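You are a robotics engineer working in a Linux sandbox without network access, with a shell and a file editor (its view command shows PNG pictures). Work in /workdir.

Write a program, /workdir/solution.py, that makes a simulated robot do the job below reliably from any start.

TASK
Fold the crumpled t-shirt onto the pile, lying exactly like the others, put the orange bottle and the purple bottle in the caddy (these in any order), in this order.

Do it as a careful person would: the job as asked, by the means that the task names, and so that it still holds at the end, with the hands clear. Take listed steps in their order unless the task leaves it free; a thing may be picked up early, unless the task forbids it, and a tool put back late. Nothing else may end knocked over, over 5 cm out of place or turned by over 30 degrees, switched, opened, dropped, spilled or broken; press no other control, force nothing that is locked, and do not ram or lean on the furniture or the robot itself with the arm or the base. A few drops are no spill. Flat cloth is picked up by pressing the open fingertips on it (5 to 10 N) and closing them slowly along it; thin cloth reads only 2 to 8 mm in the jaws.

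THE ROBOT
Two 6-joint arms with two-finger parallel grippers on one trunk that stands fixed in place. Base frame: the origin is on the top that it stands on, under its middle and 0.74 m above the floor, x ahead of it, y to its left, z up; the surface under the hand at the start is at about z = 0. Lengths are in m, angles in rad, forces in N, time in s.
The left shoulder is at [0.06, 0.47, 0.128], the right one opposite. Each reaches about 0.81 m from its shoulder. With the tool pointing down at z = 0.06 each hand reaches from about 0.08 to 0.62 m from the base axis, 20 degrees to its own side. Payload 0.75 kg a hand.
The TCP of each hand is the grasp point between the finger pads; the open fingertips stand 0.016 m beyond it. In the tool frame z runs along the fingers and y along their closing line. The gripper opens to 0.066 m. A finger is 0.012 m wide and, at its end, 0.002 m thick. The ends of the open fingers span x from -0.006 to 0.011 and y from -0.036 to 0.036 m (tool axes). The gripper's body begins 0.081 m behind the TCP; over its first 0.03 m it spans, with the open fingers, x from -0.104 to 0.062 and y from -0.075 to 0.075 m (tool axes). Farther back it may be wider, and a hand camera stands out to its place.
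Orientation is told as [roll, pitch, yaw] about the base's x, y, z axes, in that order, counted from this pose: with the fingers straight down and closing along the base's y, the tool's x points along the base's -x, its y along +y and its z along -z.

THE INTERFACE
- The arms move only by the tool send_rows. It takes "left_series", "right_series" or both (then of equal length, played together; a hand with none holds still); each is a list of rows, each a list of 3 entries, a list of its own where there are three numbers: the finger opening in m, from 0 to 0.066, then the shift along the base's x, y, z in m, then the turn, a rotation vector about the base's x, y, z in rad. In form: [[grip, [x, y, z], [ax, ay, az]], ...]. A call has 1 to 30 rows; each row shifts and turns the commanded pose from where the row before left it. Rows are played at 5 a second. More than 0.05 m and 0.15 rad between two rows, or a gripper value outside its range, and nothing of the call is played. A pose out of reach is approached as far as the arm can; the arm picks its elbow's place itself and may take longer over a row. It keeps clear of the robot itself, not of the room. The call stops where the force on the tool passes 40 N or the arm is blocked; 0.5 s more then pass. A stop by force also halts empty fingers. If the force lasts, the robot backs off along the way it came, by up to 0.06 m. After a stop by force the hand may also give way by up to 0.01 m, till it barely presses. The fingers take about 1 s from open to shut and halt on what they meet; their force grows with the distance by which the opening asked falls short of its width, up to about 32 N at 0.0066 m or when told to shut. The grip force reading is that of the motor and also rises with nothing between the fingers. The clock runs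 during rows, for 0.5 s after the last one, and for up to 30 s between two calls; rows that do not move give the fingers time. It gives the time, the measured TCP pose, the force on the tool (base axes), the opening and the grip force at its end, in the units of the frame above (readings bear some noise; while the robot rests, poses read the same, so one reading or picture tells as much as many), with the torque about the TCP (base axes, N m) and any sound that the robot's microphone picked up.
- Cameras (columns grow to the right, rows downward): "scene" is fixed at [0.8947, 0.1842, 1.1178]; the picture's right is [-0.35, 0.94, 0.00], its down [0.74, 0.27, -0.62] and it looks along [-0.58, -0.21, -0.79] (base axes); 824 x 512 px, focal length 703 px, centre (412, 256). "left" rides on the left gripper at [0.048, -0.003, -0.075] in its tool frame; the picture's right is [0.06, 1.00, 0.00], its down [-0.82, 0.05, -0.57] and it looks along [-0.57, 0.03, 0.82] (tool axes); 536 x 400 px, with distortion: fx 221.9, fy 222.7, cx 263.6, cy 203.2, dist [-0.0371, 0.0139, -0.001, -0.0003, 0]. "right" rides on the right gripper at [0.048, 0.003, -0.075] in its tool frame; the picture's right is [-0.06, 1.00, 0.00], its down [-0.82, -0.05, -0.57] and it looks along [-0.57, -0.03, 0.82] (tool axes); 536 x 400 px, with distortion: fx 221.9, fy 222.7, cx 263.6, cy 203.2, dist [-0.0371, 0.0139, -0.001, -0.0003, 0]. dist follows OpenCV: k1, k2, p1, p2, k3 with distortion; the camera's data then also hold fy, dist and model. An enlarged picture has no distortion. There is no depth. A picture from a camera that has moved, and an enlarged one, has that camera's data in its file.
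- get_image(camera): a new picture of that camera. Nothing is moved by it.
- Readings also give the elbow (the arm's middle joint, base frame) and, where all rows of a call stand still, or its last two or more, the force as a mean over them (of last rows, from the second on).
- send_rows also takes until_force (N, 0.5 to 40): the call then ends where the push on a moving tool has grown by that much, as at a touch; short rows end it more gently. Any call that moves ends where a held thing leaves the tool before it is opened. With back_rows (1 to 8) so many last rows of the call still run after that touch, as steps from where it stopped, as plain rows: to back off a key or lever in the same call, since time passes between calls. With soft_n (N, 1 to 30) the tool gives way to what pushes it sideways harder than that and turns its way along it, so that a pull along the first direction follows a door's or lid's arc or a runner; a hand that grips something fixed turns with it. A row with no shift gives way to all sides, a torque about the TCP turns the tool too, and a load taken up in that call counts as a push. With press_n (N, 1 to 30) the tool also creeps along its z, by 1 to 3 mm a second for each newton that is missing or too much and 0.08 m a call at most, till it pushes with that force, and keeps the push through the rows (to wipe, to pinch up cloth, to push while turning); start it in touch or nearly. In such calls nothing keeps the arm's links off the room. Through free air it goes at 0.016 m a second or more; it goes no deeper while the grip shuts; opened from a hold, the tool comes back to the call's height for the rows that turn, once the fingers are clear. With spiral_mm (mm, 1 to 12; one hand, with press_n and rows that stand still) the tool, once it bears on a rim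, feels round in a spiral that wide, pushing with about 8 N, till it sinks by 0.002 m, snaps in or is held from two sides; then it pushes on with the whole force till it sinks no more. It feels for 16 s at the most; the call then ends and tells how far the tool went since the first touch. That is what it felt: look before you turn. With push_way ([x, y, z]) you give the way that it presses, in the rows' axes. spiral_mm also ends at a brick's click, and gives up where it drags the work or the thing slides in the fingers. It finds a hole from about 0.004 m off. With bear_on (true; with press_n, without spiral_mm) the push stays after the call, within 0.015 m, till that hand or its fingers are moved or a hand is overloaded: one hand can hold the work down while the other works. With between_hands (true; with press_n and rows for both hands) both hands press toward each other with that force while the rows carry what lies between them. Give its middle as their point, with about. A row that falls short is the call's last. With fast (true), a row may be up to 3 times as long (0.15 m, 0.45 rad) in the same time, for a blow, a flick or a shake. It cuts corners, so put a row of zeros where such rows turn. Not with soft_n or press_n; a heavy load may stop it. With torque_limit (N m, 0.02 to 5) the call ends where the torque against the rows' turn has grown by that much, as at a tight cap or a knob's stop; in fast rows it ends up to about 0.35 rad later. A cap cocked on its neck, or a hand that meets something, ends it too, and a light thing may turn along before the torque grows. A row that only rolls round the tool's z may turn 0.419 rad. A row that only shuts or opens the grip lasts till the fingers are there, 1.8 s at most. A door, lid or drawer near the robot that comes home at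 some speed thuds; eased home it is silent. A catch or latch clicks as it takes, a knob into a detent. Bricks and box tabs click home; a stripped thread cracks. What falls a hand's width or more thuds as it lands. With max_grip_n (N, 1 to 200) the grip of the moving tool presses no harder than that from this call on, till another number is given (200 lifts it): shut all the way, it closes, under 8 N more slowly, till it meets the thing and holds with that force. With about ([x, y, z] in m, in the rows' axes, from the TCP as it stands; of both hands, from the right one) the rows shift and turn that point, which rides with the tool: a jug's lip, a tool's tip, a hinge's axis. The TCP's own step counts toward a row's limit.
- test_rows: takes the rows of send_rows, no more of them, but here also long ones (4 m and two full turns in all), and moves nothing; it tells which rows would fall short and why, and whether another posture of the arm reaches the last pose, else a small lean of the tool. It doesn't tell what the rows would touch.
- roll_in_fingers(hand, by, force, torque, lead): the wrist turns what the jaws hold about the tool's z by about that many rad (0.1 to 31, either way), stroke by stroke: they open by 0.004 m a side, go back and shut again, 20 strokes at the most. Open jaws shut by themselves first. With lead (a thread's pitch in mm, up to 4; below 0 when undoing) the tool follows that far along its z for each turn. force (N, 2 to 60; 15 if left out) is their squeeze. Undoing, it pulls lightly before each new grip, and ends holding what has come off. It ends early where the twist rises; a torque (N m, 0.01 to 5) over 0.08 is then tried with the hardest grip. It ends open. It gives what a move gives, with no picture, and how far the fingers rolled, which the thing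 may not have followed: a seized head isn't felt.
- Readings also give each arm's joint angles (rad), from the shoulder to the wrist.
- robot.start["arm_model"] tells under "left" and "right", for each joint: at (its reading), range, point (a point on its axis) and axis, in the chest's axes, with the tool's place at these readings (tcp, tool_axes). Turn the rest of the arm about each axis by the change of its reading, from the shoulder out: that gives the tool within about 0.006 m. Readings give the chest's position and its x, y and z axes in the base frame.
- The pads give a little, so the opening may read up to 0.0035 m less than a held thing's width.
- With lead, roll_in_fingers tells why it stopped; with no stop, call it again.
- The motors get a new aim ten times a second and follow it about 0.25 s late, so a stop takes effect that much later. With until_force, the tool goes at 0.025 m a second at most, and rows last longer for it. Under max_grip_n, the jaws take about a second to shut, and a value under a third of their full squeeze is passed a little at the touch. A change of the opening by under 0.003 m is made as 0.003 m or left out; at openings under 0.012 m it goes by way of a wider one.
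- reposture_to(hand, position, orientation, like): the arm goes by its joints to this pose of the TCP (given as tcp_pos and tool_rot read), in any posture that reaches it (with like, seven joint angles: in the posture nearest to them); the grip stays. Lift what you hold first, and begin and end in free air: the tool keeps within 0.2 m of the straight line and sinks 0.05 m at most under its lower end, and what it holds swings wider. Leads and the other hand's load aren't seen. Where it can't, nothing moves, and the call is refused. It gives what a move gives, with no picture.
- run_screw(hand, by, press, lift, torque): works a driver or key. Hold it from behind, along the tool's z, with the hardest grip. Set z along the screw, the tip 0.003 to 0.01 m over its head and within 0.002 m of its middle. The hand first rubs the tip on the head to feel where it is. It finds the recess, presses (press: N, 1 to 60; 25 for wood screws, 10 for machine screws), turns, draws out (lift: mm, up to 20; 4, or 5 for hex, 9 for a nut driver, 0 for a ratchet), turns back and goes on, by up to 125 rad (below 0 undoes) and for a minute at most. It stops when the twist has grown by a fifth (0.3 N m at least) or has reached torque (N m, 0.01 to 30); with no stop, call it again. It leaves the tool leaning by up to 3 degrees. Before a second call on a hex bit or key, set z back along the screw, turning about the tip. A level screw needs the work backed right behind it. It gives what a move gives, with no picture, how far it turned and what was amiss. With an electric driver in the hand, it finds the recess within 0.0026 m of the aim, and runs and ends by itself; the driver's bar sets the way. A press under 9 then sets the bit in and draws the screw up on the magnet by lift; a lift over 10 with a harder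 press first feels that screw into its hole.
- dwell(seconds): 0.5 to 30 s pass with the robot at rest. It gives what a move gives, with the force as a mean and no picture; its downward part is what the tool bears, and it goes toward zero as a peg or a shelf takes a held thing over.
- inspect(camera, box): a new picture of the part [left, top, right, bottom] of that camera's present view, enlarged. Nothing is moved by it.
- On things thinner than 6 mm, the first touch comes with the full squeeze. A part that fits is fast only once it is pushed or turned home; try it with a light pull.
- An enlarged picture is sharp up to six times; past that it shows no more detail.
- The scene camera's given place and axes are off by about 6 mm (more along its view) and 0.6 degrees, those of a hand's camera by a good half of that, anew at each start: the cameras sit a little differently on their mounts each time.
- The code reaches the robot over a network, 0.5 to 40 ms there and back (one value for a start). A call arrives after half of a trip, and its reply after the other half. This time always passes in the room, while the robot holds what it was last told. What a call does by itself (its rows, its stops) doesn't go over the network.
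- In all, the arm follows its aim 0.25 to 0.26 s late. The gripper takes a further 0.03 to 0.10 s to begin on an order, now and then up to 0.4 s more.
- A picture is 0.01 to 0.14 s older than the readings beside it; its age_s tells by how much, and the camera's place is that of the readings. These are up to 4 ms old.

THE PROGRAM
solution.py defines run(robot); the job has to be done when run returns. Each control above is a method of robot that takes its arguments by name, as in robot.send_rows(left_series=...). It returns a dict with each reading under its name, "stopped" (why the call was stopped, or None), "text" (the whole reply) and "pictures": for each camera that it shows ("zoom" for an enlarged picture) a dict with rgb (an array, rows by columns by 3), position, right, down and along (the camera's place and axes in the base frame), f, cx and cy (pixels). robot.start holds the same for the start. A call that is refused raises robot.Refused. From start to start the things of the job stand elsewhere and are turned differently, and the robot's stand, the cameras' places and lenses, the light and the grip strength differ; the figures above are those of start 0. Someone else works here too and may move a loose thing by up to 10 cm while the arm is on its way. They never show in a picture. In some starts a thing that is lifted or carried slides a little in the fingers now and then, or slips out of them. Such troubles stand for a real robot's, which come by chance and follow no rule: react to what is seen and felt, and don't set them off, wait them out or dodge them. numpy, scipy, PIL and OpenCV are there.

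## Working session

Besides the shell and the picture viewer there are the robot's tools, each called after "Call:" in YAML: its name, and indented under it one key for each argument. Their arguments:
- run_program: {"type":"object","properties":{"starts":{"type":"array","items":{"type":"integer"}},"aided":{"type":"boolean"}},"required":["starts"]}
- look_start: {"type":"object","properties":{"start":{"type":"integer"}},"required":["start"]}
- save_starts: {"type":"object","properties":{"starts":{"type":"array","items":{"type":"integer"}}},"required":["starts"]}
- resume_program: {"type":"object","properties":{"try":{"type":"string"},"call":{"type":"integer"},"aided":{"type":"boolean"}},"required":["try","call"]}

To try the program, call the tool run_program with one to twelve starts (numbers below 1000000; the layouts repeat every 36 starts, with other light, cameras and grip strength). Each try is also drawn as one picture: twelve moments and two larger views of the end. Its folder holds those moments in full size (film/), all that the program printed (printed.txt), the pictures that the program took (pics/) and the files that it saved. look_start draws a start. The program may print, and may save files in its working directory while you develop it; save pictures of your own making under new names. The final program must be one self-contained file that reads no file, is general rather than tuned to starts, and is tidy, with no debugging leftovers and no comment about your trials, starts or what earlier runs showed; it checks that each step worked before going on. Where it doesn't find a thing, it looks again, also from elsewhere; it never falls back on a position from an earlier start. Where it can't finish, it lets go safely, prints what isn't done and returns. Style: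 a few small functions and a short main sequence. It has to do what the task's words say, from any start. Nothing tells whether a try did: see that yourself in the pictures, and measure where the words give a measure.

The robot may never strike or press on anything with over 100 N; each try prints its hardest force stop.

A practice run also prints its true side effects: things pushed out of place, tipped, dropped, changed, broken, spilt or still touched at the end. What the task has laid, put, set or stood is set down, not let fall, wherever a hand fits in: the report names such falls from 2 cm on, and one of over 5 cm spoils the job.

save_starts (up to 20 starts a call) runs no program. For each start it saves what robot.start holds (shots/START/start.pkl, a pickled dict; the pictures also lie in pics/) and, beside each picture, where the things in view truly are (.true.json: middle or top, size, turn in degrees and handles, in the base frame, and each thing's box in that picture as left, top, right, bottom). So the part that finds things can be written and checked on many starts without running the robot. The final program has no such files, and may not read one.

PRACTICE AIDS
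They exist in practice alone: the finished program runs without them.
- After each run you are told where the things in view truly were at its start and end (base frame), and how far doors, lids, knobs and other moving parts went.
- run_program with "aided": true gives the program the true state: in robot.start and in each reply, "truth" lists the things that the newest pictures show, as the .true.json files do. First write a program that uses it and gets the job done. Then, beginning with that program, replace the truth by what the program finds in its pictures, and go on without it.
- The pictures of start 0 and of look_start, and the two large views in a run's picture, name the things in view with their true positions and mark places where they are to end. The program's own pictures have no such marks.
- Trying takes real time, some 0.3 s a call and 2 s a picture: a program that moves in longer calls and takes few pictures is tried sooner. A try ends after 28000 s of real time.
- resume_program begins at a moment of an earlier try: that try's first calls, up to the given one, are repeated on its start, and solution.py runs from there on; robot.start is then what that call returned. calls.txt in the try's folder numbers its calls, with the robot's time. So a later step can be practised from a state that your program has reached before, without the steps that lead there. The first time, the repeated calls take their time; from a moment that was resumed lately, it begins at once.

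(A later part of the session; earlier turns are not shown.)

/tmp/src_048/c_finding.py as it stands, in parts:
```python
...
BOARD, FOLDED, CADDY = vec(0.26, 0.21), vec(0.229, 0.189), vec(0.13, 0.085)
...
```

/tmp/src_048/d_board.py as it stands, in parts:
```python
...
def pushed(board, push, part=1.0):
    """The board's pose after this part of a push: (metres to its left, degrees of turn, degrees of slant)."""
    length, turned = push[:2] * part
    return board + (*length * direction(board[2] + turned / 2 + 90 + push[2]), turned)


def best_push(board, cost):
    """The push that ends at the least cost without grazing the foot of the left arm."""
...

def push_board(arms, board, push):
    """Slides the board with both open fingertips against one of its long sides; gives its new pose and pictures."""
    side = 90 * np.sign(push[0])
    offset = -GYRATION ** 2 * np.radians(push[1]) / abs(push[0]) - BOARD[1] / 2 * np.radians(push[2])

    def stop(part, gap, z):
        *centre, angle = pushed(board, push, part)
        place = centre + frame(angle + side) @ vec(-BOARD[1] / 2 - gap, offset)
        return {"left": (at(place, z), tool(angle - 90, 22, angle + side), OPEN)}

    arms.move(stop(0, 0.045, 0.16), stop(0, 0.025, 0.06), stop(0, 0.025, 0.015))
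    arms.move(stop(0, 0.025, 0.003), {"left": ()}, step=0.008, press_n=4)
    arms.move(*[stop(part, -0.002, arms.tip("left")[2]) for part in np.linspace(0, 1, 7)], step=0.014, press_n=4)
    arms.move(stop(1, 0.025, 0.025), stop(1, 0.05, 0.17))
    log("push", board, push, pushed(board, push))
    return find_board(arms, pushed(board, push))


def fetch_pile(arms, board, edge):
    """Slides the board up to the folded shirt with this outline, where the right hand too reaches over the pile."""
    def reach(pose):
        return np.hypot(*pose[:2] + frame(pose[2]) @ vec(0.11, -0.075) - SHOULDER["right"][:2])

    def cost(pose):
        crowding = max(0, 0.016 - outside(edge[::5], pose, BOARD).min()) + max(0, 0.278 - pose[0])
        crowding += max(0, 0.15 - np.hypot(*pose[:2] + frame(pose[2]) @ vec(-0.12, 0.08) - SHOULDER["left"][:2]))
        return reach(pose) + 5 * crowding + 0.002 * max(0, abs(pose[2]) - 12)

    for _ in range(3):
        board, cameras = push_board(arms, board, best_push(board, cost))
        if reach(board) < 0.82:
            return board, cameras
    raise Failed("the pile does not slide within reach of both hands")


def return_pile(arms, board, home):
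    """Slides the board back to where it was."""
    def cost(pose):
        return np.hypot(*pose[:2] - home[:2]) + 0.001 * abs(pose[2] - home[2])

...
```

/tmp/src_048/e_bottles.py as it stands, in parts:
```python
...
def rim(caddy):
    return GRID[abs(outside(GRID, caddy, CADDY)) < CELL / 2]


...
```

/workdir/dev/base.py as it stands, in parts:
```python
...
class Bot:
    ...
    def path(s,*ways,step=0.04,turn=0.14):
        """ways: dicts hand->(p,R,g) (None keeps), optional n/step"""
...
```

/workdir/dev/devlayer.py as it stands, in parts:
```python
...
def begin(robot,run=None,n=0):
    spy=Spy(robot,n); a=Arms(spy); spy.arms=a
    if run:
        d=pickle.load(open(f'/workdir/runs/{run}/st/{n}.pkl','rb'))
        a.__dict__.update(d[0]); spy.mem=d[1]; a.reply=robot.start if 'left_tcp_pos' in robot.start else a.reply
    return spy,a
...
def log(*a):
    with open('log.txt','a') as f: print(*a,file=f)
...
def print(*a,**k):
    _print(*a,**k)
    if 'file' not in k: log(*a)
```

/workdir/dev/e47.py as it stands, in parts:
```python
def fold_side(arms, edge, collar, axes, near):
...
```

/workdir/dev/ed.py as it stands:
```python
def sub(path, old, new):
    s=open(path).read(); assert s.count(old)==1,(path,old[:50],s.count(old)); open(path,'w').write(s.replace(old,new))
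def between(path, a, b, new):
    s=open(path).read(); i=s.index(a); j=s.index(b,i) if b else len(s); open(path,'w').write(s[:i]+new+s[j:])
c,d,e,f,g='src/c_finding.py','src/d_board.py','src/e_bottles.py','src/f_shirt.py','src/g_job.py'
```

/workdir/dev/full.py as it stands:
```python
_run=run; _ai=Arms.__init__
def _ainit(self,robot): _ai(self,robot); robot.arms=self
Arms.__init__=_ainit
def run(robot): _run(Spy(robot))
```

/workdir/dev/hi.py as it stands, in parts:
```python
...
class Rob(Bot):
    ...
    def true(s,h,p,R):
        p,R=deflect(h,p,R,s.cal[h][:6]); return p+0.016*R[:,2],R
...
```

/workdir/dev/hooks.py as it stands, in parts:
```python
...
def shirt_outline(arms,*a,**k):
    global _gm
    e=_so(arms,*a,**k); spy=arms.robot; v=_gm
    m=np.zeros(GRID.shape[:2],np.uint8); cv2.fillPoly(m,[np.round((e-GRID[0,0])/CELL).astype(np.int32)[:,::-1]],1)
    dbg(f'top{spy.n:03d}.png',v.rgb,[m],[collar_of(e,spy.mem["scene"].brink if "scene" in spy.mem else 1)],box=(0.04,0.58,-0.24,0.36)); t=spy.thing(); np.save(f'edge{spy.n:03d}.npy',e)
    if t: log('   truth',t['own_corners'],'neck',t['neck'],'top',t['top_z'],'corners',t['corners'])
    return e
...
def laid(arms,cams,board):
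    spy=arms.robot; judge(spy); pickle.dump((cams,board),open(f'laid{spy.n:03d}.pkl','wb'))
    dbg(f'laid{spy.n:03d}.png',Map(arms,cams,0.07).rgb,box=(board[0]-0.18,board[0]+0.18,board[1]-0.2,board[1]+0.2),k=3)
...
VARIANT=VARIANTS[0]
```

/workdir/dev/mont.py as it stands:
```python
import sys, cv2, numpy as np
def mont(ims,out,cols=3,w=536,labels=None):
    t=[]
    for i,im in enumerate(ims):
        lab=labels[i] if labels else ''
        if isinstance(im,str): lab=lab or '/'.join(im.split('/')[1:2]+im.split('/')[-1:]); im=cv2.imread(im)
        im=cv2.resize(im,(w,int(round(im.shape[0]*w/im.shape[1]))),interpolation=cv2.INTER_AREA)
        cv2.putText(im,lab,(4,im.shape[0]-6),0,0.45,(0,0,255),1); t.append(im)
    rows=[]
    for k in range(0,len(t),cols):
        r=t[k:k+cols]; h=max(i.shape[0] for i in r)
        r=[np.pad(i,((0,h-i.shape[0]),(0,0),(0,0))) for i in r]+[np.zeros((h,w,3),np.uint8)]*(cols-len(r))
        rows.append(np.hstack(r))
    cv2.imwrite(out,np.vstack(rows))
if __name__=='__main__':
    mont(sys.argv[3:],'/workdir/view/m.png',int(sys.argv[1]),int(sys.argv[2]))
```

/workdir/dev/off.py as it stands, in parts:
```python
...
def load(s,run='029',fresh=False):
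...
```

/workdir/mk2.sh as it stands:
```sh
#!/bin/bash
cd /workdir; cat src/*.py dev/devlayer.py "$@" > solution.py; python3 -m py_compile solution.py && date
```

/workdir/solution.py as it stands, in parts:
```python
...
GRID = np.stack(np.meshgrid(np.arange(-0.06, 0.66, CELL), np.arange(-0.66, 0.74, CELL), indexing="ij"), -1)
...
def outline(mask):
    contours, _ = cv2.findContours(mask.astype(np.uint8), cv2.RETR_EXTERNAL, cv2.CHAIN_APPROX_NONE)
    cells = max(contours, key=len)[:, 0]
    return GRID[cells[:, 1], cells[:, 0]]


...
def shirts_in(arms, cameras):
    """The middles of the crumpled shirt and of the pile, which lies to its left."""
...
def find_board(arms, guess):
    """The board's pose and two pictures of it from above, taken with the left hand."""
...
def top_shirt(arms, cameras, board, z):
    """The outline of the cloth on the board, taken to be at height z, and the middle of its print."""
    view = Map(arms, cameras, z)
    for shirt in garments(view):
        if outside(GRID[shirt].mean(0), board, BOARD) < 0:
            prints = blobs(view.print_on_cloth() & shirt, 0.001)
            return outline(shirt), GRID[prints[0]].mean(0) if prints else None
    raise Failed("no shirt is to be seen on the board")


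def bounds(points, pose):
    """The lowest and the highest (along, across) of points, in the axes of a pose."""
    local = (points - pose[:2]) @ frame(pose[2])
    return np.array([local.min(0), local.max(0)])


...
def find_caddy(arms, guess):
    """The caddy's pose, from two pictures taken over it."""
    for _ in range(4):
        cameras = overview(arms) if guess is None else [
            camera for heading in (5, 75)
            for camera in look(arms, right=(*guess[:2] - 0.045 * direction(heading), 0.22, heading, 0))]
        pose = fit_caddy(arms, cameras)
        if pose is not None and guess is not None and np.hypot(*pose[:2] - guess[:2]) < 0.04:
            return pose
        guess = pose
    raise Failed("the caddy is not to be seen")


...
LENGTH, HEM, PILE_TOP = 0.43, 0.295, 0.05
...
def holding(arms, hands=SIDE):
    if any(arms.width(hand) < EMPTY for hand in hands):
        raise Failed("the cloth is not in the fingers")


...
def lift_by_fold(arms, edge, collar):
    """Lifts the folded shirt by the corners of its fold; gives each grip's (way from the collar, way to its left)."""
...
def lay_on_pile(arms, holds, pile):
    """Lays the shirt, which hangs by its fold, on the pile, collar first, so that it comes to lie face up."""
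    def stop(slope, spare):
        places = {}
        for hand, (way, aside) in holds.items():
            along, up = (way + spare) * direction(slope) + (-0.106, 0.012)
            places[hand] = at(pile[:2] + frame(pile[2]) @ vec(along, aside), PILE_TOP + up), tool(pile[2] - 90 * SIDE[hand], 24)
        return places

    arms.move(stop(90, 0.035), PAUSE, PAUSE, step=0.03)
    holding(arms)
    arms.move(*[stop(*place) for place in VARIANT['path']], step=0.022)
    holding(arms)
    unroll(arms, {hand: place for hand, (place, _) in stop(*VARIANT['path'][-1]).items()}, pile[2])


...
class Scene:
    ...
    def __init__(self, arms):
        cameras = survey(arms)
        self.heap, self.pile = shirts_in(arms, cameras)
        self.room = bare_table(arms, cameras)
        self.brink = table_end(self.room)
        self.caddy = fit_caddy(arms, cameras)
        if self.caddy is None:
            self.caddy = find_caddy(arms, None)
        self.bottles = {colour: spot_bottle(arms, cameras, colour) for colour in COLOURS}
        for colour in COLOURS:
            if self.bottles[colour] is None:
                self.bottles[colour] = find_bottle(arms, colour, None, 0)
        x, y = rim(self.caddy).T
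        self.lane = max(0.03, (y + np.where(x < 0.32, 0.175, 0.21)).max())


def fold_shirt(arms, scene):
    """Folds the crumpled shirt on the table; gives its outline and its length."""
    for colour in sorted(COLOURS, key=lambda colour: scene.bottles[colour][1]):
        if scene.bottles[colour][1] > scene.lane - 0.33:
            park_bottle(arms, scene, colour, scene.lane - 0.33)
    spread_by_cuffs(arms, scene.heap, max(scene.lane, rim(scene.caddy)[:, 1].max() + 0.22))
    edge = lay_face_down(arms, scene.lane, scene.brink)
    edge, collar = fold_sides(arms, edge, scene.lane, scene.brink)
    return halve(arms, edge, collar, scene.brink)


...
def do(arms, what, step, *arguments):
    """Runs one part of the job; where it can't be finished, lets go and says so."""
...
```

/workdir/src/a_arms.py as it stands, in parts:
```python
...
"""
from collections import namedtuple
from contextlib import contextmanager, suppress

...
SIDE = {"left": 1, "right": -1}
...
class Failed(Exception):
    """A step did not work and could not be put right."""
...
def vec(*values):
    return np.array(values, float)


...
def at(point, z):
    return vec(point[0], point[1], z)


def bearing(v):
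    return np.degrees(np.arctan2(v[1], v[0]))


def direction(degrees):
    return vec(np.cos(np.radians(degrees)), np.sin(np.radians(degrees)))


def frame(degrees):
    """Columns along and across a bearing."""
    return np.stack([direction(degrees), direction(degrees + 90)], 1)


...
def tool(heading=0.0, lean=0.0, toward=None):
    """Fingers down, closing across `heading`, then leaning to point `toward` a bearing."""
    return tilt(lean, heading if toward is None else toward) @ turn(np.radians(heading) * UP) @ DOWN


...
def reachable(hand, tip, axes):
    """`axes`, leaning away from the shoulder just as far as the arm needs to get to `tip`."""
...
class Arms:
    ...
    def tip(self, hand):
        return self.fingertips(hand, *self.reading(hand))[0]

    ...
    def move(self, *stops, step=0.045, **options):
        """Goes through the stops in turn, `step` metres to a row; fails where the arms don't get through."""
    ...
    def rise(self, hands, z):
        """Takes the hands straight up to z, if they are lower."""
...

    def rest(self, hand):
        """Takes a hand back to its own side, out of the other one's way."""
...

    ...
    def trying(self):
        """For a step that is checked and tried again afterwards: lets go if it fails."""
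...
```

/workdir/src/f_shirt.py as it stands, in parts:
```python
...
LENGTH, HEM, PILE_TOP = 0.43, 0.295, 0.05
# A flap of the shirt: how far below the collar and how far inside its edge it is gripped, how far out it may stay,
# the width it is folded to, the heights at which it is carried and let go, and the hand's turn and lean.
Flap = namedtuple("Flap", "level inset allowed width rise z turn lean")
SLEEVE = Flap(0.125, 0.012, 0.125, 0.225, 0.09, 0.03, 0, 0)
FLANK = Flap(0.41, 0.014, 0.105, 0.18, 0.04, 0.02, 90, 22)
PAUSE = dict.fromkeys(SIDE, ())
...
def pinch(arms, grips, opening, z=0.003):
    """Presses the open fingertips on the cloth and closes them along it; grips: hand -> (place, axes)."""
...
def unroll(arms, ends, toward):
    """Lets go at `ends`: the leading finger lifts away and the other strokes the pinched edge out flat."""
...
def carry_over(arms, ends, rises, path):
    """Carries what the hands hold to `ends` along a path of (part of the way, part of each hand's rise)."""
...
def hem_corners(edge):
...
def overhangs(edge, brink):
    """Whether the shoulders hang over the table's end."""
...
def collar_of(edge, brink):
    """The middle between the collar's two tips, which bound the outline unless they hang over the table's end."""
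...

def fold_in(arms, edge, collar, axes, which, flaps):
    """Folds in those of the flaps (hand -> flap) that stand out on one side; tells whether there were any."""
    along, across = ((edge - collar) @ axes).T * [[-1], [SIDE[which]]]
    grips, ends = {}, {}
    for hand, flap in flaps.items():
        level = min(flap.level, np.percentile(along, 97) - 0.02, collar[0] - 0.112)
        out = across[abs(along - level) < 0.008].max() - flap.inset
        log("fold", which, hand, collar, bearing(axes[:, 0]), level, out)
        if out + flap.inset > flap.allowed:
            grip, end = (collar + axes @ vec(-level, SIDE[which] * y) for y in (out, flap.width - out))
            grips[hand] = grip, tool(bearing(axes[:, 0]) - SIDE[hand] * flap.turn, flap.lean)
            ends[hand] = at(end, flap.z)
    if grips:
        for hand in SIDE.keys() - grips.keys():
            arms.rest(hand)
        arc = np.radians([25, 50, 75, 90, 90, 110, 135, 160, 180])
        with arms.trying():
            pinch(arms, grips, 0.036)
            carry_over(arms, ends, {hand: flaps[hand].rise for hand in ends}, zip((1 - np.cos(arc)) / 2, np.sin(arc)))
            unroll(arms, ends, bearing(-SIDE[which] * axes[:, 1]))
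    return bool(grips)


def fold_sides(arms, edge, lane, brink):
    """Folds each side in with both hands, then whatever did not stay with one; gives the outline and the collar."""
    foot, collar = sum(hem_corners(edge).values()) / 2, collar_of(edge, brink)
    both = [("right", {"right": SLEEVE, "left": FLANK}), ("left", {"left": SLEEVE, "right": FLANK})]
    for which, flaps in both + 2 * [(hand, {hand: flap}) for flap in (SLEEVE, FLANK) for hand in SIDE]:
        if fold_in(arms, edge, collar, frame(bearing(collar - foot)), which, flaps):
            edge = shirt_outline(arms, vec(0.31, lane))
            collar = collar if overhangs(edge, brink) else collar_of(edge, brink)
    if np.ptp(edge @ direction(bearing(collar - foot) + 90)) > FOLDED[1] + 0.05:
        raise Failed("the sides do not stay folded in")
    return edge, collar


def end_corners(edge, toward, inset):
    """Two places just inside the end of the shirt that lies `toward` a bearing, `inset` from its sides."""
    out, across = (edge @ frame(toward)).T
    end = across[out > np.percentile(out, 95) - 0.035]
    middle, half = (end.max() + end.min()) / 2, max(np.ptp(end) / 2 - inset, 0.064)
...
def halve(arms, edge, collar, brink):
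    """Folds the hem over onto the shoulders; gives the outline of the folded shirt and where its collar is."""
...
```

View /workdir/view/m.png

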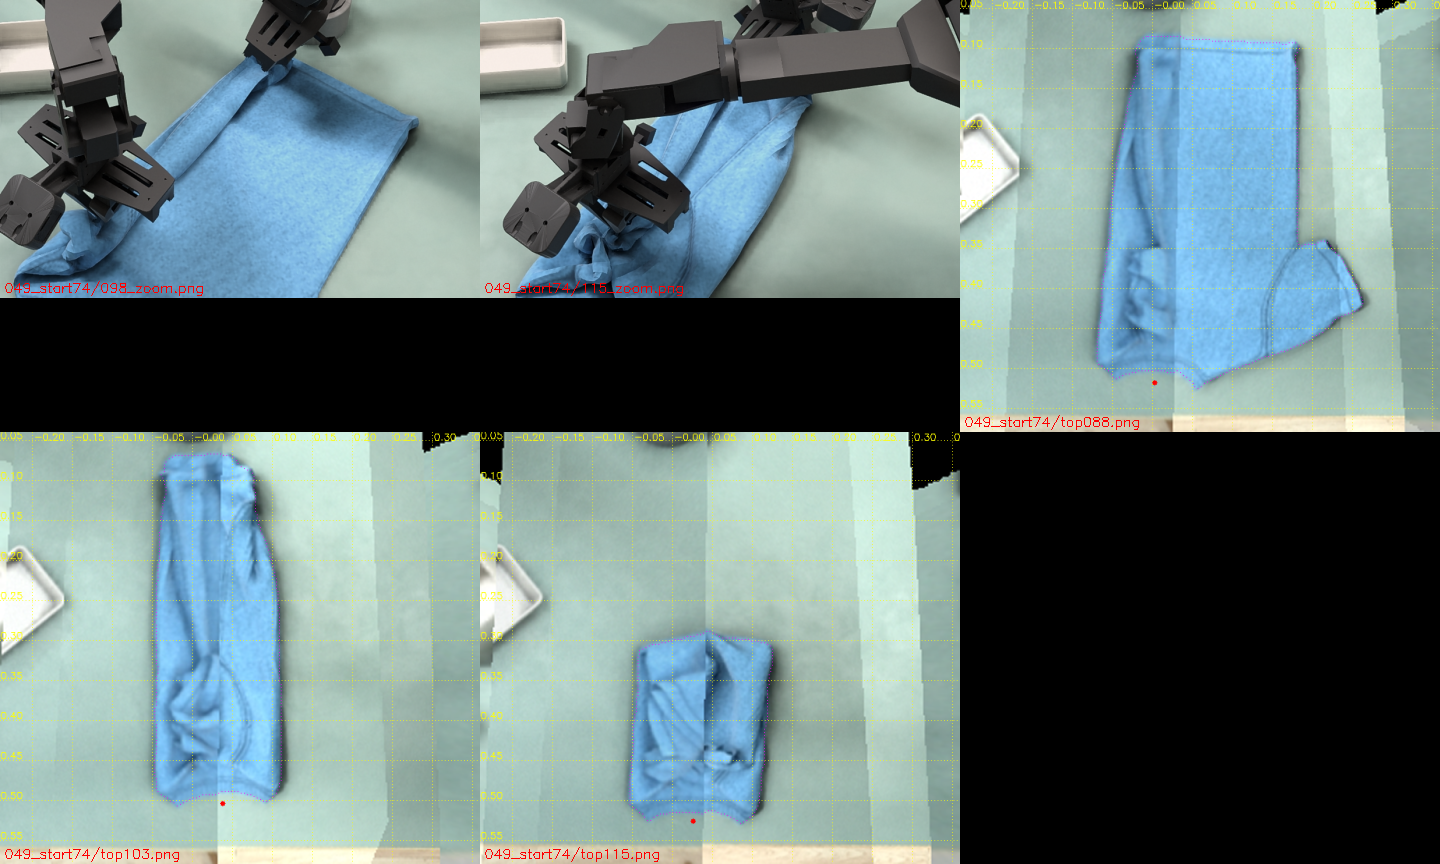

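```bash
cd /workdir; sed -n '/^def fold_flap\|^def fold_in\|^def fold_side/,/^def end_corners/p' /tmp/src_043/f_shirt.py; head -8 /tmp/src_043/f_shirt.py; python3 - <<'E'
import glob,re
fs=[]
for d in sorted(glob.glob('runs/043_start*')):
    L=open(d+'/log.txt').read()
    m=re.search(r'\[(\d+)\] halve',L)
    if not m: continue
    n=int(m.group(1)); t=[f for f in sorted(glob.glob(d+'/top*.png')) if int(f[-7:-4])<n]
    fs.append(t[-1])
import sys; sys.path.insert(0,'dev'); from mont import mont
import cv2
mont([cv2.imread(f)[:,130:470] for f in fs],'view/m.png',6,255,labels=[f[9:] for f in fs])
E
```

```text
def fold_in(arms, hand, grip, end, axes, rise):
    """Folds one side of the shirt in, from `grip` to `end`, with the other hand out of the way."""
    arms.rest("left" if hand == "right" else "right")
    pinch(arms, {hand: (grip, tool(bearing(axes[:, 0])))}, 0.036)
    arc = np.radians([25, 50, 75, 90, 90, 110, 135, 160, 180])
    carry_over(arms, {hand: end + 0.012 * UP}, zip((1 - np.cos(arc)) / 2, rise * np.sin(arc)))
    unroll(arms, {hand: end}, bearing(end[:2] - grip), 0.04)


def fold_sides(arms, edge, lane, brink):
    """Folds the sleeves in, then the corners of the hem if they did not follow; gives the strip's outline."""
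    foot, collar = sum(hem_corners(edge).values()) / 2, collar_of(edge, brink)
    sleeve, hem = (0.125, 0.125, 0.012, 0.2, 0.09, 0.022), (LENGTH, 0.095, 0.006, 0.17, 0.05, 0.013)
    for level, allowed, inset, width, rise, z in (sleeve, sleeve, hem, hem):
        for hand, side in SIDE.items():
            axes = frame(bearing(collar - foot))
            along, across = ((edge - collar) @ axes).T
            line = max(-level, np.percentile(along, 3) + 0.035)
            out = (side * across[abs(along - line) < 0.008]).max()
            log("fold", hand, collar, bearing(axes[:, 0]), line, out)
            if out > allowed:
                grip, end = (collar + axes @ vec(line, side * y) for y in (out - inset, width - out + inset))
                with arms.trying():
                    fold_in(arms, hand, grip, at(end, z), axes, rise)
                edge = shirt_outline(arms, vec(0.31, lane))
                collar = collar if overhangs(edge, brink) else collar_of(edge, brink)
    if np.ptp(edge @ axes[:, 1]) > WIDTH + 0.05:
        raise Failed("the sides do not stay folded in")
    return edge, collar


def end_corners(edge, toward, inset):


# ---------------------------------------------------------------- the shirt

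LENGTH, HEM, WIDTH, PILE_TOP = 0.43, 0.295, 0.189, 0.05
PAUSE = dict.fromkeys(SIDE, ())
```

View /workdir/view/m.png

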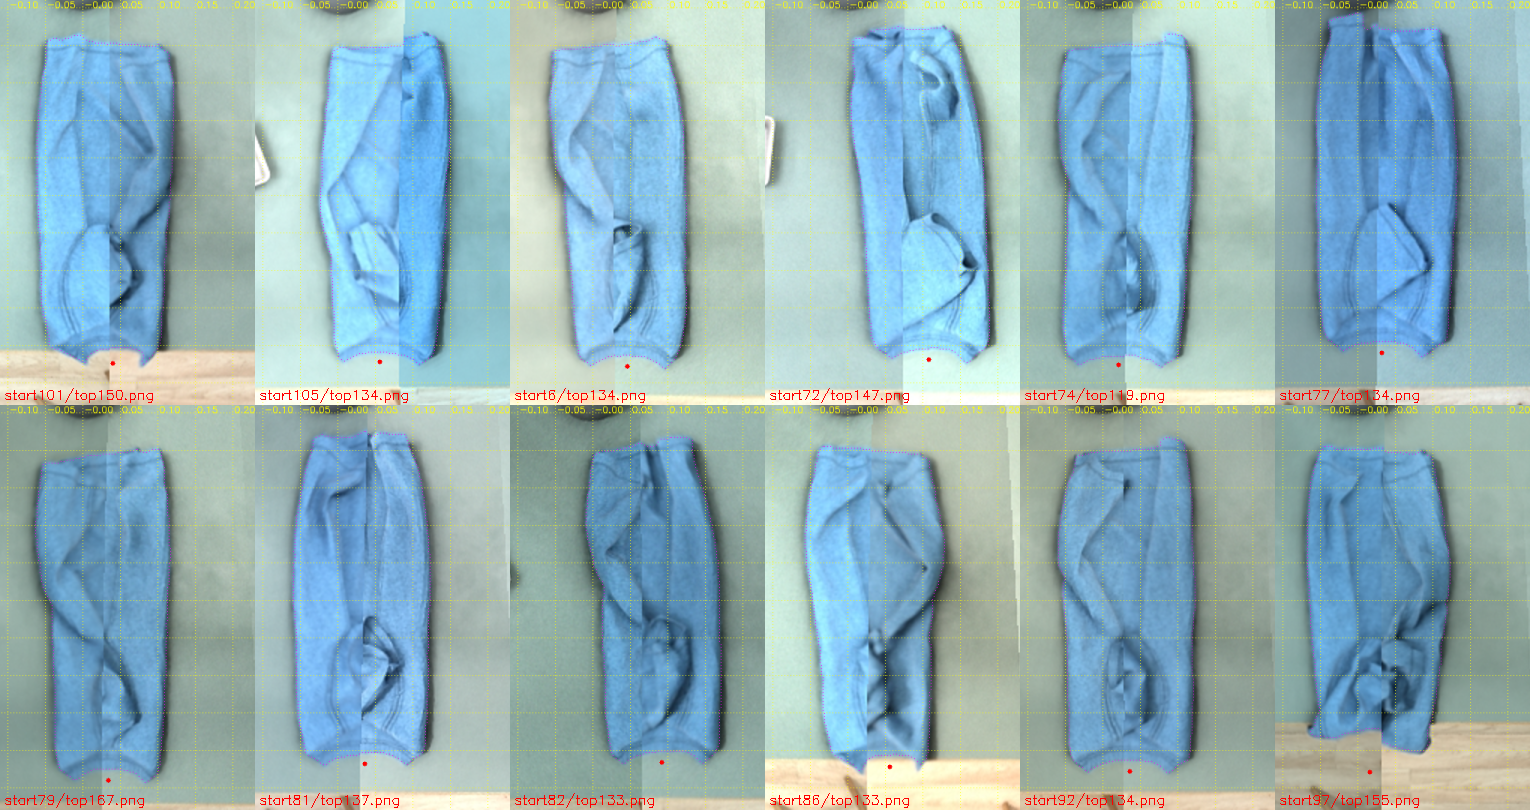

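```bash
cd /workdir; ls shots | tr '\n' ' '; cat > /tmp/l.py <<'E'
import json,glob,numpy as np
exec(open('src/a_arms.py').read()+open('src/b_vision.py').read()+open('src/c_finding.py').read()+open('src/e_bottles.py').read())
out=[]
for s in range(36):
    fs=glob.glob(f'shots/{s}/**/*.true.json',recursive=True); T={}
    for f in fs:
        j=json.load(open(f)); j=j if isinstance(j,list) else j.get('things',j)
        for t in j: T[t['name']]=t
    if 'caddy' not in T: print(s,list(T)); continue
    c=T['caddy']; x,y=rim(vec(*c['centre'][:2],c['yaw'])).T
    out.append((round((y+np.where(x<0.32,0.175,0.21)).max(),3),s,np.round(c['centre'][:2],2).tolist(),[np.round(T[b+' bottle']['centre'][:2],2).tolist() for b in('orange','purple') if b+' bottle' in T]))
for o in sorted(out): print(*o)
for y in (0.11,0.125,0.14,0.155,0.17,0.185,0.2,0.215):
    print(y,round(np.degrees(np.arccos(-reachable('right',vec(0.15,y,0.003),tool())[2,2])),1),end='; ')
E
python3 /tmp/l.py
```

```text
0 1 10 11 12 13 14 15 16 17 18 19 2 20 21 22 23 24 25 26 27 28 29 3 30 31 32 33 34 35 36 37 4 5 6 7 72 73 8 9 -0.107 4 [0.26, -0.36] [[0.37, -0.31], [0.43, -0.39]]
-0.077 23 [0.25, -0.32] [[0.42, -0.27], [0.43, -0.35]]
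-0.075 28 [0.23, -0.33] [[0.46, -0.21], [0.35, -0.4]]
-0.073 14 [0.21, -0.32] [[0.36, -0.28], [0.31, -0.39]]
-0.053 3 [0.26, -0.29] [[0.44, -0.24], [0.35, -0.35]]
-0.025 5 [0.27, -0.27] [[0.44, -0.26], [0.37, -0.39]]
-0.021 29 [0.22, -0.27] [[0.41, -0.13], [0.38, -0.27]]
-0.019 22 [0.25, -0.27] [[0.41, -0.17], [0.37, -0.31]]
-0.017 9 [0.26, -0.27] [[0.44, -0.28], [0.43, -0.37]]
-0.011 19 [0.26, -0.26] [[0.4, -0.18], [0.36, -0.3]]
-0.007 16 [0.23, -0.26] [[0.41, -0.17], [0.42, -0.27]]
-0.007 26 [0.22, -0.24] [[0.44, -0.18], [0.44, -0.26]]
-0.006 20 [0.28, -0.27] [[0.44, -0.29], [0.42, -0.36]]
-0.005 25 [0.13, -0.25] [[0.34, -0.13], [0.28, -0.26]]
0.006 1 [0.29, -0.27] [[0.44, -0.2], [0.39, -0.34]]
0.007 6 [0.23, -0.24] [[0.36, -0.21], [0.35, -0.3]]
0.007 15 [0.22, -0.24] [[0.45, -0.23], [0.37, -0.26]]
0.009 17 [0.24, -0.24] [[0.37, -0.22], [0.33, -0.32]]
0.009 24 [0.26, -0.24] [[0.41, -0.25], [0.4, -0.36]]
0.013 2 [0.26, -0.24] [[0.44, -0.18], [0.41, -0.3]]
0.015 13 [0.23, -0.24] [[0.43, -0.16], [0.42, -0.3]]
0.015 27 [0.26, -0.24] [[0.44, -0.19], [0.44, -0.3]]
0.019 11 [0.26, -0.23] [[0.42, -0.16], [0.39, -0.3]]
0.019 12 [0.19, -0.23] [[0.4, -0.25], [0.33, -0.36]]
0.019 30 [0.22, -0.23] [[0.41, -0.13], [0.36, -0.26]]
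0.021 34 [0.25, -0.23] [[0.45, -0.26], [0.4, -0.33]]
0.023 7 [0.25, -0.22] [[0.4, -0.14], [0.44, -0.26]]
0.029 8 [0.27, -0.22] [[0.41, -0.21], [0.43, -0.34]]
0.032 21 [0.3, -0.24] [[0.42, -0.14], [0.43, -0.32]]
0.035 32 [0.24, -0.2] [[0.41, -0.13], [0.36, -0.31]]
0.046 18 [0.27, -0.22] [[0.4, -0.21], [0.38, -0.3]]
0.059 35 [0.25, -0.19] [[0.44, -0.2], [0.36, -0.31]]
0.065 10 [0.27, -0.19] [[0.44, -0.21], [0.43, -0.3]]
0.071 0 [0.24, -0.17] [[0.42, -0.18], [0.42, -0.31]]
0.073 33 [0.26, -0.18] [[0.41, -0.16], [0.38, -0.26]]
0.074 31 [0.28, -0.19] [[0.41, -0.14], [0.43, -0.29]]
0.11 2.5; 0.125 6.5; 0.14 10.0; 0.155 14.0; 0.17 18.0; 0.185 22.0; 0.2 26.0; 0.215 30.5; 
```

```bash
cd /workdir; cp /tmp/src_048/*.py src/; cat > /tmp/ed1.py <<'E'
exec(open('dev/ed.py').read())
between(f,'# A flap of the shirt','PAUSE =','''# A flap of the shirt: how far below the collar and how far inside its edge it is gripped, how far out it may stay,
# the width it is folded to, and the heights at which it is carried and let go.
Flap = namedtuple("Flap", "level inset allowed width rise z")
SLEEVE, FLANK = Flap(0.125, 0.012, 0.125, 0.225, 0.09, 0.03), Flap(0.372, 0.007, 0.11, 0.198, 0.035, 0.022)
''')
sub('src/a_arms.py','from contextlib','from collections import namedtuple\nfrom contextlib')
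between(f,'def fold_in','def end_corners','''def fold_in(arms, edge, collar, axes, which, flaps):
    """Folds in those of the flaps (hand -> flap) that stand out on one side; tells whether there were any."""
    along, across = ((edge - collar) @ axes).T * [[-1], [SIDE[which]]]
    grips, ends = {}, {}
    for hand, flap in flaps.items():
        level = min(flap.level, np.percentile(along, 97) - 0.04)
        out = across[abs(along - level) < 0.008].max() - flap.inset
        log("fold", which, hand, collar, bearing(axes[:, 0]), level, out)
        if out + flap.inset > flap.allowed:
            grip, end = (collar + axes @ vec(-level, SIDE[which] * y) for y in (out, flap.width - out))
            grips[hand], ends[hand] = (grip, tool(bearing(axes[:, 0]))), at(end, flap.z)
    if grips:
        for hand in SIDE.keys() - grips.keys():
            arms.rest(hand)
        arc = np.radians([25, 50, 75, 90, 90, 110, 135, 160, 180])
        with arms.trying():
            pinch(arms, grips, 0.036)
            carry_over(arms, ends, {hand: flaps[hand].rise for hand in ends}, zip((1 - np.cos(arc)) / 2, np.sin(arc)))
            unroll(arms, ends, bearing(-SIDE[which] * axes[:, 1]))
    return bool(grips)


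def slide_right(arms, edge, limit):
    """Slides the shirt by its folded right side up to y = limit, so that the right hand reaches across it."""
    sides = {hand: vec(x, edge[abs(edge[:, 0] - x) < 0.02, 1].min()) for hand, x in (("left", 0.17), ("right", 0.41))}

    def stop(slid, z):
        return {hand: (vec(x, (limit if slid else y) + 0.028, z or arms.tip(hand)[2]), tool(), 0.02)
                for hand, (x, y) in sides.items()}

    arms.move(stop(False, 0.14), stop(False, 0.06), stop(False, 0.025))
    arms.move(stop(False, 0.012), PAUSE, PAUSE, step=0.008, press_n=4)
    arms.move(stop(True, None), step=0.01, press_n=4)
    arms.rise(SIDE, 0.15)


def fold_sides(arms, edge, lane, brink):
    """Folds each side in with both hands, then whatever did not stay with one; gives the outline and the collar."""
    foot, collar = sum(hem_corners(edge).values()) / 2, collar_of(edge, brink)
    for which, other in (("right", "left"), ("left", "right")):
        for flaps in [{which: SLEEVE, other: FLANK}] + 2 * [{which: SLEEVE}, {which: FLANK}]:
            if fold_in(arms, edge, collar, frame(bearing(collar - foot)), which, flaps):
                edge = shirt_outline(arms, vec(0.31, collar[1]))
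                collar = collar if overhangs(edge, brink) else collar_of(edge, brink)
        if which == "right":
            slide_right(arms, edge, max(lane - HEM / 2, -0.105))
            edge = shirt_outline(arms, vec(0.31, lane - 0.04))
            collar = collar_of(edge, brink)
            foot = hem_corners(edge)["left"] - vec(0, HEM / 2)
    if np.ptp(edge @ direction(bearing(collar - foot) + 90)) > FOLDED[1] + 0.05:
        raise Failed("the sides do not stay folded in")
    return edge, collar


''')
E
python3 /tmp/ed1.py; cat > dev/e49.py <<'E'
def run(robot):
    spy,arms=begin(robot,'043_start74',74); sc=spy.mem['scene']
    edge=np.load('/workdir/runs/043_start74/edge074.npy')
    edge,collar=fold_sides(arms,edge,sc.lane,sc.brink)
    halve(arms,edge,collar,sc.brink)
E
./mk2.sh dev/hooks.py dev/e49.py
```

```text
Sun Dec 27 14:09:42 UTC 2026
```

Call:
resume_program:
  try: "043_start74"
  call: 74
  aided: true

```text
start 74: the program ran to its end; ended at 176 s after 50 calls; force stops 0; side effects: none; picture: runs/050_start74/film.png
truly, at the start (base frame, m): painting t-shirt middle [0.261, 0.126, 0.032], its own corners (two of the hem, then the upper outer ends) [[0.34, 0.133, 0.001], [0.268, 0.122, 0.001], [0.207, 0.223, 0.001], [0.319, 0.051, 0.001]], the middle of its top edge [0.175, 0.145, 0.005], 21% lying open; orange bottle middle [0.436, -0.185, 0.044], turned 84.0 degrees; paint caddy top [0.263, -0.24, 0.004], turned -50.0 degrees; purple bottle middle [0.408, -0.296, 0.044], turned 133.0 degrees; caddy middle [0.263, -0.24, 0.02], turned -50.0 degrees
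truly, at the end (base frame, m): painting t-shirt middle [0.408, -0.011, 0.013], its own corners (two of the hem, then the upper outer ends) [[0.462, -0.034, 0.051], [0.513, 0.035, 0.012], [0.45, -0.042, 0.024], [0.44, -0.073, 0.013]], the middle of its top edge [0.517, -0.023, 0.002], 27% lying open; orange bottle middle [0.492, -0.354, 0.044], turned 84.0 degrees; paint caddy top [0.263, -0.24, 0.004], turned -50.0 degrees; purple bottle middle [0.408, -0.296, 0.044], turned 133.0 degrees; caddy middle [0.263, -0.24, 0.02], turned -50.0 degrees
```

```bash
cd /workdir; d=runs/050_start74; grep 'fold \|pinch:8.4\|slide\|Look\|truth' $d/log.txt | cut -c1-150;  python3 dev/mont.py 4 380 $d/top*.png
```

```text
fold right right [0.526 0.019] -1.3108877101448015 0.125 0.17583412100629148
fold right left [0.526 0.019] -1.3108877101448015 0.372 0.1505628705836587
   truth [[0.09, -0.005, 0.01], [0.093, 0.178, 0.002], [0.42, 0.26, 0.014], [0.413, -0.043, 0.024]] neck [0.508, 0.02, 0.002] top 0.059 corners [[0.50
fold right right [0.524 0.01 ] -2.500984489111966 0.125 0.07359655087984107
fold right right [0.524 0.01 ] -2.500984489111966 0.372 0.09159105732622172
fold right right [0.524 0.01 ] -2.500984489111966 0.125 0.07359655087984107
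fold right right [0.524 0.01 ] -2.500984489111966 0.372 0.09159105732622172
[88] fold_sides.slide_right:982 t=128.4 w=187 | l [173 -41  27] F[ 0 -1  2] g0.02 | r [410 -42  29] F[1 1 2] g0.02 
[89] fold_sides.slide_right:983 t=129.9 w=211 | l [169 -46   4] F[ 0 -1 12] g0.02 | r [410 -40   8] F[ 2  3 11] g0.0198 
[90] fold_sides.slide_right:984 t=131.3 w=232 | l [172 -73   4] F[-1  8  6] g0.02 | r [407 -74   9] F[4 6 8] g0.0205 
[91] slide_right.rise:186 t=132.6 w=248 | l [170 -74 128] F[ 0 -1 -3] g0.02 | r [409 -82 131] F[ 0  0 -2] g0.02 
   truth [[0.091, -0.031, 0.011], [0.098, 0.151, 0.002], [0.43, 0.222, 0.014], [0.416, -0.08, 0.018]] neck [0.507, -0.022, 0.002] top 0.042 corners [[
fold left left [ 0.523 -0.033] -4.258846078950588 0.125 0.23893284776567558
fold left right [ 0.523 -0.033] -4.258846078950588 0.372 0.14329660747118547
   truth [[0.084, -0.021, 0.011], [0.093, 0.049, 0.029], [0.409, -0.043, 0.041], [0.417, -0.075, 0.02]] neck [0.505, -0.015, 0.002] top 0.043 corners 
fold left left [ 0.52  -0.024] -3.066485668496398 0.125 0.0878568141123915
fold left left [ 0.52  -0.024] -3.066485668496398 0.372 0.09157294007418566
fold left left [ 0.52  -0.024] -3.066485668496398 0.125 0.0878568141123915
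fold left left [ 0.52  -0.024] -3.066485668496398 0.372 0.09157294007418566
   truth [[0.462, -0.034, 0.051], [0.513, 0.035, 0.012], [0.45, -0.042, 0.024], [0.44, -0.073, 0.013]] neck [0.517, -0.023, 0.002] top 0.051 corners [
```

View /workdir/view/m.png

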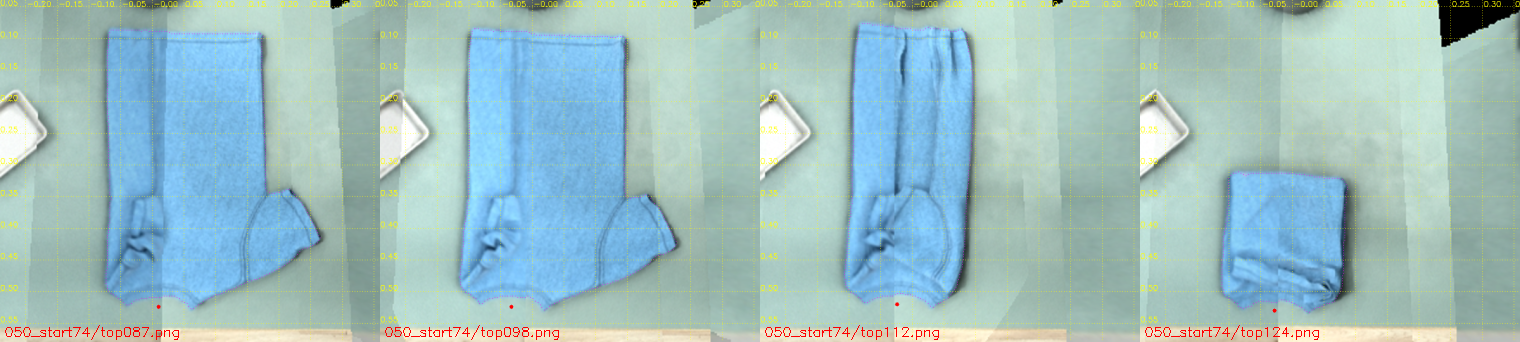

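```bash
cd /workdir; cat > /tmp/ed1.py <<'E'
exec(open('dev/ed.py').read())
between(f,'def slide_right','def end_corners','''def fold_side(arms, edge, collar, which, brink):
    """Folds one side in, with both hands as long as that works; gives the outline and the collar."""
    other, = SIDE.keys() - {which}
    foot = hem_corners(edge)[which] - vec(0, SIDE[which] * HEM / 2)
    for flaps in 2 * [{which: SLEEVE, other: FLANK}] + [{which: SLEEVE}, {which: FLANK}]:
        if fold_in(arms, edge, collar, frame(bearing(collar - foot)), which, flaps):
            edge = shirt_outline(arms, vec(0.31, collar[1]))
            collar = collar if overhangs(edge, brink) else collar_of(edge, brink)
    if ((edge - collar) @ direction(bearing(collar - foot) + 90 * SIDE[which])).max() > HEM / 2 - 0.01:
        raise Failed(f"the shirt's {which} side does not stay folded in")
    return edge, collar


def slide_right(arms, edge, collar, limit, brink):
    """Slides the shirt's folded right side up to y = limit, so that the right hand reaches its left side."""
    side = {hand: vec(x, edge[abs(edge[:, 0] - x) < 0.02, 1].min()) for hand, x in (("left", 0.17), ("right", 0.41))}
    above = [{hand: (vec(x, y + 0.028, z), tool(), 0.02) for hand, (x, y) in side.items()} for z in (0.14, 0.06, 0.025, 0.012)]
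    with arms.trying():
        arms.move(*above[:-1])
        arms.move(above[-1], PAUSE, PAUSE, step=0.008, press_n=4)
        arms.move({hand: (arms.tip(hand) + (0, limit - y, 0),) for hand, (_, y) in side.items()}, step=0.01, press_n=4)
    slid = shirt_outline(arms, vec(0.31, limit + 0.11))
    return slid, collar + (0, slid[:, 1].max() - edge[:, 1].max()) if overhangs(slid, brink) else collar_of(slid, brink)


''')
sub(f,'''    arms.move(*[stop(*place) for place in VARIANT['path']], step=0.022)
    holding(arms)
    unroll(arms, {hand: place for hand, (place, _) in stop(*VARIANT['path'][-1]).items()}, pile[2])''','''    arms.move(*[stop(*place) for place in LAYING], step=0.022)
    holding(arms)
    unroll(arms, {hand: place for hand, (place, _) in stop(*LAYING[-1]).items()}, pile[2])''')
sub(f,'PAUSE =','''# The way down onto the pile: the slope of the hanging shirt, and how much farther than taut the hands are.
LAYING = [(90, -0.005), (80, -0.024), (58, -0.042), (31, -0.04), (12, -0.028), (4.5, -0.018)]
PAUSE =''')
between(g,'    edge, collar = fold_sides','def do(','''    edge, collar = fold_side(arms, edge, collar_of(edge, scene.brink), "right", scene.brink)
    edge, collar = slide_right(arms, edge, collar, max(scene.lane - 0.157, -0.105), scene.brink)
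    edge, collar = fold_side(arms, edge, collar, "left", scene.brink)
    return halve(arms, edge, collar, scene.brink)


def stack(arms, scene, edge, collar):
    """Fetches the pile, lays the folded shirt on it, and checks that its edges and print lie like those under it."""
    cameras = fetch_pile(arms, scene, edge)
    model, model_print = top_shirt(arms, cameras, scene.board, PILE_TOP - 0.005)
    pile = scene.board + (*frame(scene.board[2]) @ bounds(model, scene.board).mean(0), 0)
    holds = lift_by_fold(arms, edge, collar)
    log("> lay", holds, pile, bounds(model, pile).ravel(), (model_print - pile[:2]) @ frame(pile[2]))
    lay_on_pile(arms, holds, pile)
    arms.rest("right")
    scene.board, cameras = find_board(arms, scene.board)
    laid(arms, cameras, pile)
    edge, its_print = top_shirt(arms, cameras, scene.board, PILE_TOP + 0.03)
    log("> laid", scene.board - pile, bounds(edge, pile).ravel(), (its_print - pile[:2]) @ frame(pile[2]))
    if abs(bounds(edge, pile) - bounds(model, pile)).max() > 0.03 or np.hypot(*its_print - model_print) > 0.045:
        raise Failed("it does not lie like the others")


def shirt_onto_pile(arms, scene):
    """Folds the shirt and lays it on the pile, which is slid within reach of both hands for that, and back."""
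    edge, collar = fold_shirt(arms, scene)
    arms.rest("right")
    scene.board = home = find_board(arms, scene.board)[0]
    do(arms, "laying the shirt neatly on the pile", stack, scene, edge, collar)
    arms.rest("right")
    do(arms, "sliding the pile back", return_pile, scene, home)


''')
sub(g,'''        self.heap, self.pile = shirts_in(arms, cameras)
''','''        self.heap, pile = shirts_in(arms, cameras)
        self.board = vec(*pile, 0)
''')
sub(g,'gives its outline and its length','gives its outline and where its collar is')
sub(c,'''            return outline(shirt), GRID[prints[0]].mean(0) if prints else None
    raise Failed("no shirt is to be seen on the board")''','''            if prints:
                return outline(shirt), GRID[prints[0]].mean(0)
    raise Failed("no shirt is to be seen face up on the board")''')
sub(d,'''def push_board(arms, board, push):
    """Slides the board with both open fingertips against one of its long sides; gives its new pose and pictures."""
''','''def push_board(arms, scene, cost):
    """Slides the board with both open fingertips against one of its long sides; gives pictures of it afterwards."""
    board, push = scene.board, best_push(scene.board, cost)
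''')
between(d,'    arms.move(stop(0, 0.045, 0.16)','    def reach','''    with arms.trying():
        arms.move(stop(0, 0.045, 0.16), stop(0, 0.025, 0.06), stop(0, 0.025, 0.015))
        arms.move(stop(0, 0.025, 0.003), {"left": ()}, step=0.008, press_n=4)
        arms.move(*[stop(part, -0.002, arms.tip("left")[2]) for part in np.linspace(0, 1, 7)], step=0.014, press_n=4)
        arms.move(stop(1, 0.025, 0.025), stop(1, 0.05, 0.17))
    log("push", board, push, pushed(board, push))
    scene.board, cameras = find_board(arms, pushed(board, push))
    return cameras


def fetch_pile(arms, scene, edge):
    """Slides the board up to the folded shirt with this outline, where the right hand too reaches over the pile."""
''')
between(d,'    for _ in range(3):\n        board, cameras','    def cost(pose):\n        return np.hypot','''    for _ in range(3):
        cameras = push_board(arms, scene, cost)
        if reach(scene.board) < 0.82:
            return cameras
    raise Failed("the pile does not slide within reach of both hands")


def return_pile(arms, scene, home):
    """Slides the board back to where it was."""
''')
between(d,'    for _ in range(3):\n        board, _ =',None,'''    for _ in range(4):
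        log("back", scene.board, home)
        if np.hypot(*scene.board[:2] - home[:2]) < 0.036 and abs(scene.board[2] - home[2]) < 20:
            return
        push_board(arms, scene, cost)
    raise Failed("the pile is not back in its place")
''')
E
python3 /tmp/ed1.py; sed -i '/^VARIANT/d; s/global VARIANT; VARIANT=VARIANTS.*$/pass/' dev/hooks.py; cat src/d_board.py | sed -n 20,80p; grep -n "VARIANT\|scene.pile" src/*.py dev/hooks.py; ./mk2.sh dev/hooks.py dev/full.py; python3 -m pyflakes solution.py 2>/dev/null | head
```

```text
        return np.maximum(0, np.minimum(0.023, gaps[0] + 0.15 * abs(push[0]) * np.linspace(0, 1, 9)) - gaps).max()

    pushes = [vec(length, turned, slant) for length in np.arange(-0.3425, 0.345, 0.005)
              for turned in range(-40, 41, 5) if abs(turned) < 190 * abs(length) for slant in (-12, -6, 0, 6, 12)]
    return min(pushes, key=lambda push: cost(pushed(board, push)) + 5 * grazing(push) + 0.0003 * abs(push[1:]).sum())


def push_board(arms, scene, cost):
    """Slides the board with both open fingertips against one of its long sides; gives pictures of it afterwards."""
    board, push = scene.board, best_push(scene.board, cost)
    side = 90 * np.sign(push[0])
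    offset = -GYRATION ** 2 * np.radians(push[1]) / abs(push[0]) - BOARD[1] / 2 * np.radians(push[2])

    def stop(part, gap, z):
        *centre, angle = pushed(board, push, part)
        place = centre + frame(angle + side) @ vec(-BOARD[1] / 2 - gap, offset)
        return {"left": (at(place, z), tool(angle - 90, 22, angle + side), OPEN)}

    with arms.trying():
        arms.move(stop(0, 0.045, 0.16), stop(0, 0.025, 0.06), stop(0, 0.025, 0.015))
        arms.move(stop(0, 0.025, 0.003), {"left": ()}, step=0.008, press_n=4)
        arms.move(*[stop(part, -0.002, arms.tip("left")[2]) for part in np.linspace(0, 1, 7)], step=0.014, press_n=4)
        arms.move(stop(1, 0.025, 0.025), stop(1, 0.05, 0.17))
    log("push", board, push, pushed(board, push))
    scene.board, cameras = find_board(arms, pushed(board, push))
    return cameras


def fetch_pile(arms, scene, edge):
    """Slides the board up to the folded shirt with this outline, where the right hand too reaches over the pile."""
    def reach(pose):
        return np.hypot(*pose[:2] + frame(pose[2]) @ vec(0.11, -0.075) - SHOULDER["right"][:2])

    def cost(pose):
        crowding = max(0, 0.016 - outside(edge[::5], pose, BOARD).min()) + max(0, 0.278 - pose[0])
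        crowding += max(0, 0.15 - np.hypot(*pose[:2] + frame(pose[2]) @ vec(-0.12, 0.08) - SHOULDER["left"][:2]))
        return reach(pose) + 5 * crowding + 0.002 * max(0, abs(pose[2]) - 12)

    for _ in range(3):
        cameras = push_board(arms, scene, cost)
        if reach(scene.board) < 0.82:
            return cameras
    raise Failed("the pile does not slide within reach of both hands")


def return_pile(arms, scene, home):
    """Slides the board back to where it was."""
    def cost(pose):
        return np.hypot(*pose[:2] - home[:2]) + 0.001 * abs(pose[2] - home[2])

    for _ in range(4):
        log("back", scene.board, home)
        if np.hypot(*scene.board[:2] - home[:2]) < 0.036 and abs(scene.board[2] - home[2]) < 20:
            return
        push_board(arms, scene, cost)
    raise Failed("the pile is not back in its place")
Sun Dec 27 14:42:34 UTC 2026
```

```bash
cd /workdir; cat > /tmp/ed1.py <<'E'
exec(open('dev/ed.py').read())
sub(d,'''    scene.board, cameras = find_board(arms, pushed(board, push))
''','''    done = min(np.linspace(0, 1, 7), key=lambda part: np.linalg.norm(stop(part, 0.05, 0)["left"][0] - arms.tip("left")))
    scene.board, cameras = find_board(arms, pushed(board, push, done))
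''')
between(d,'    for _ in range(4):\n        log("back"',None,'''    def back():
        log("back", scene.board, home)
        return np.hypot(*scene.board[:2] - home[:2]) < 0.036 and abs(scene.board[2] - home[2]) < 20

    for _ in range(3):
        if not back():
            push_board(arms, scene, cost)
    if not back():
        raise Failed("the pile is not back in its place")
''')
E
python3 /tmp/ed1.py; ./mk2.sh dev/hooks.py dev/full.py
```

```text
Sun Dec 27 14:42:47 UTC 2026
```

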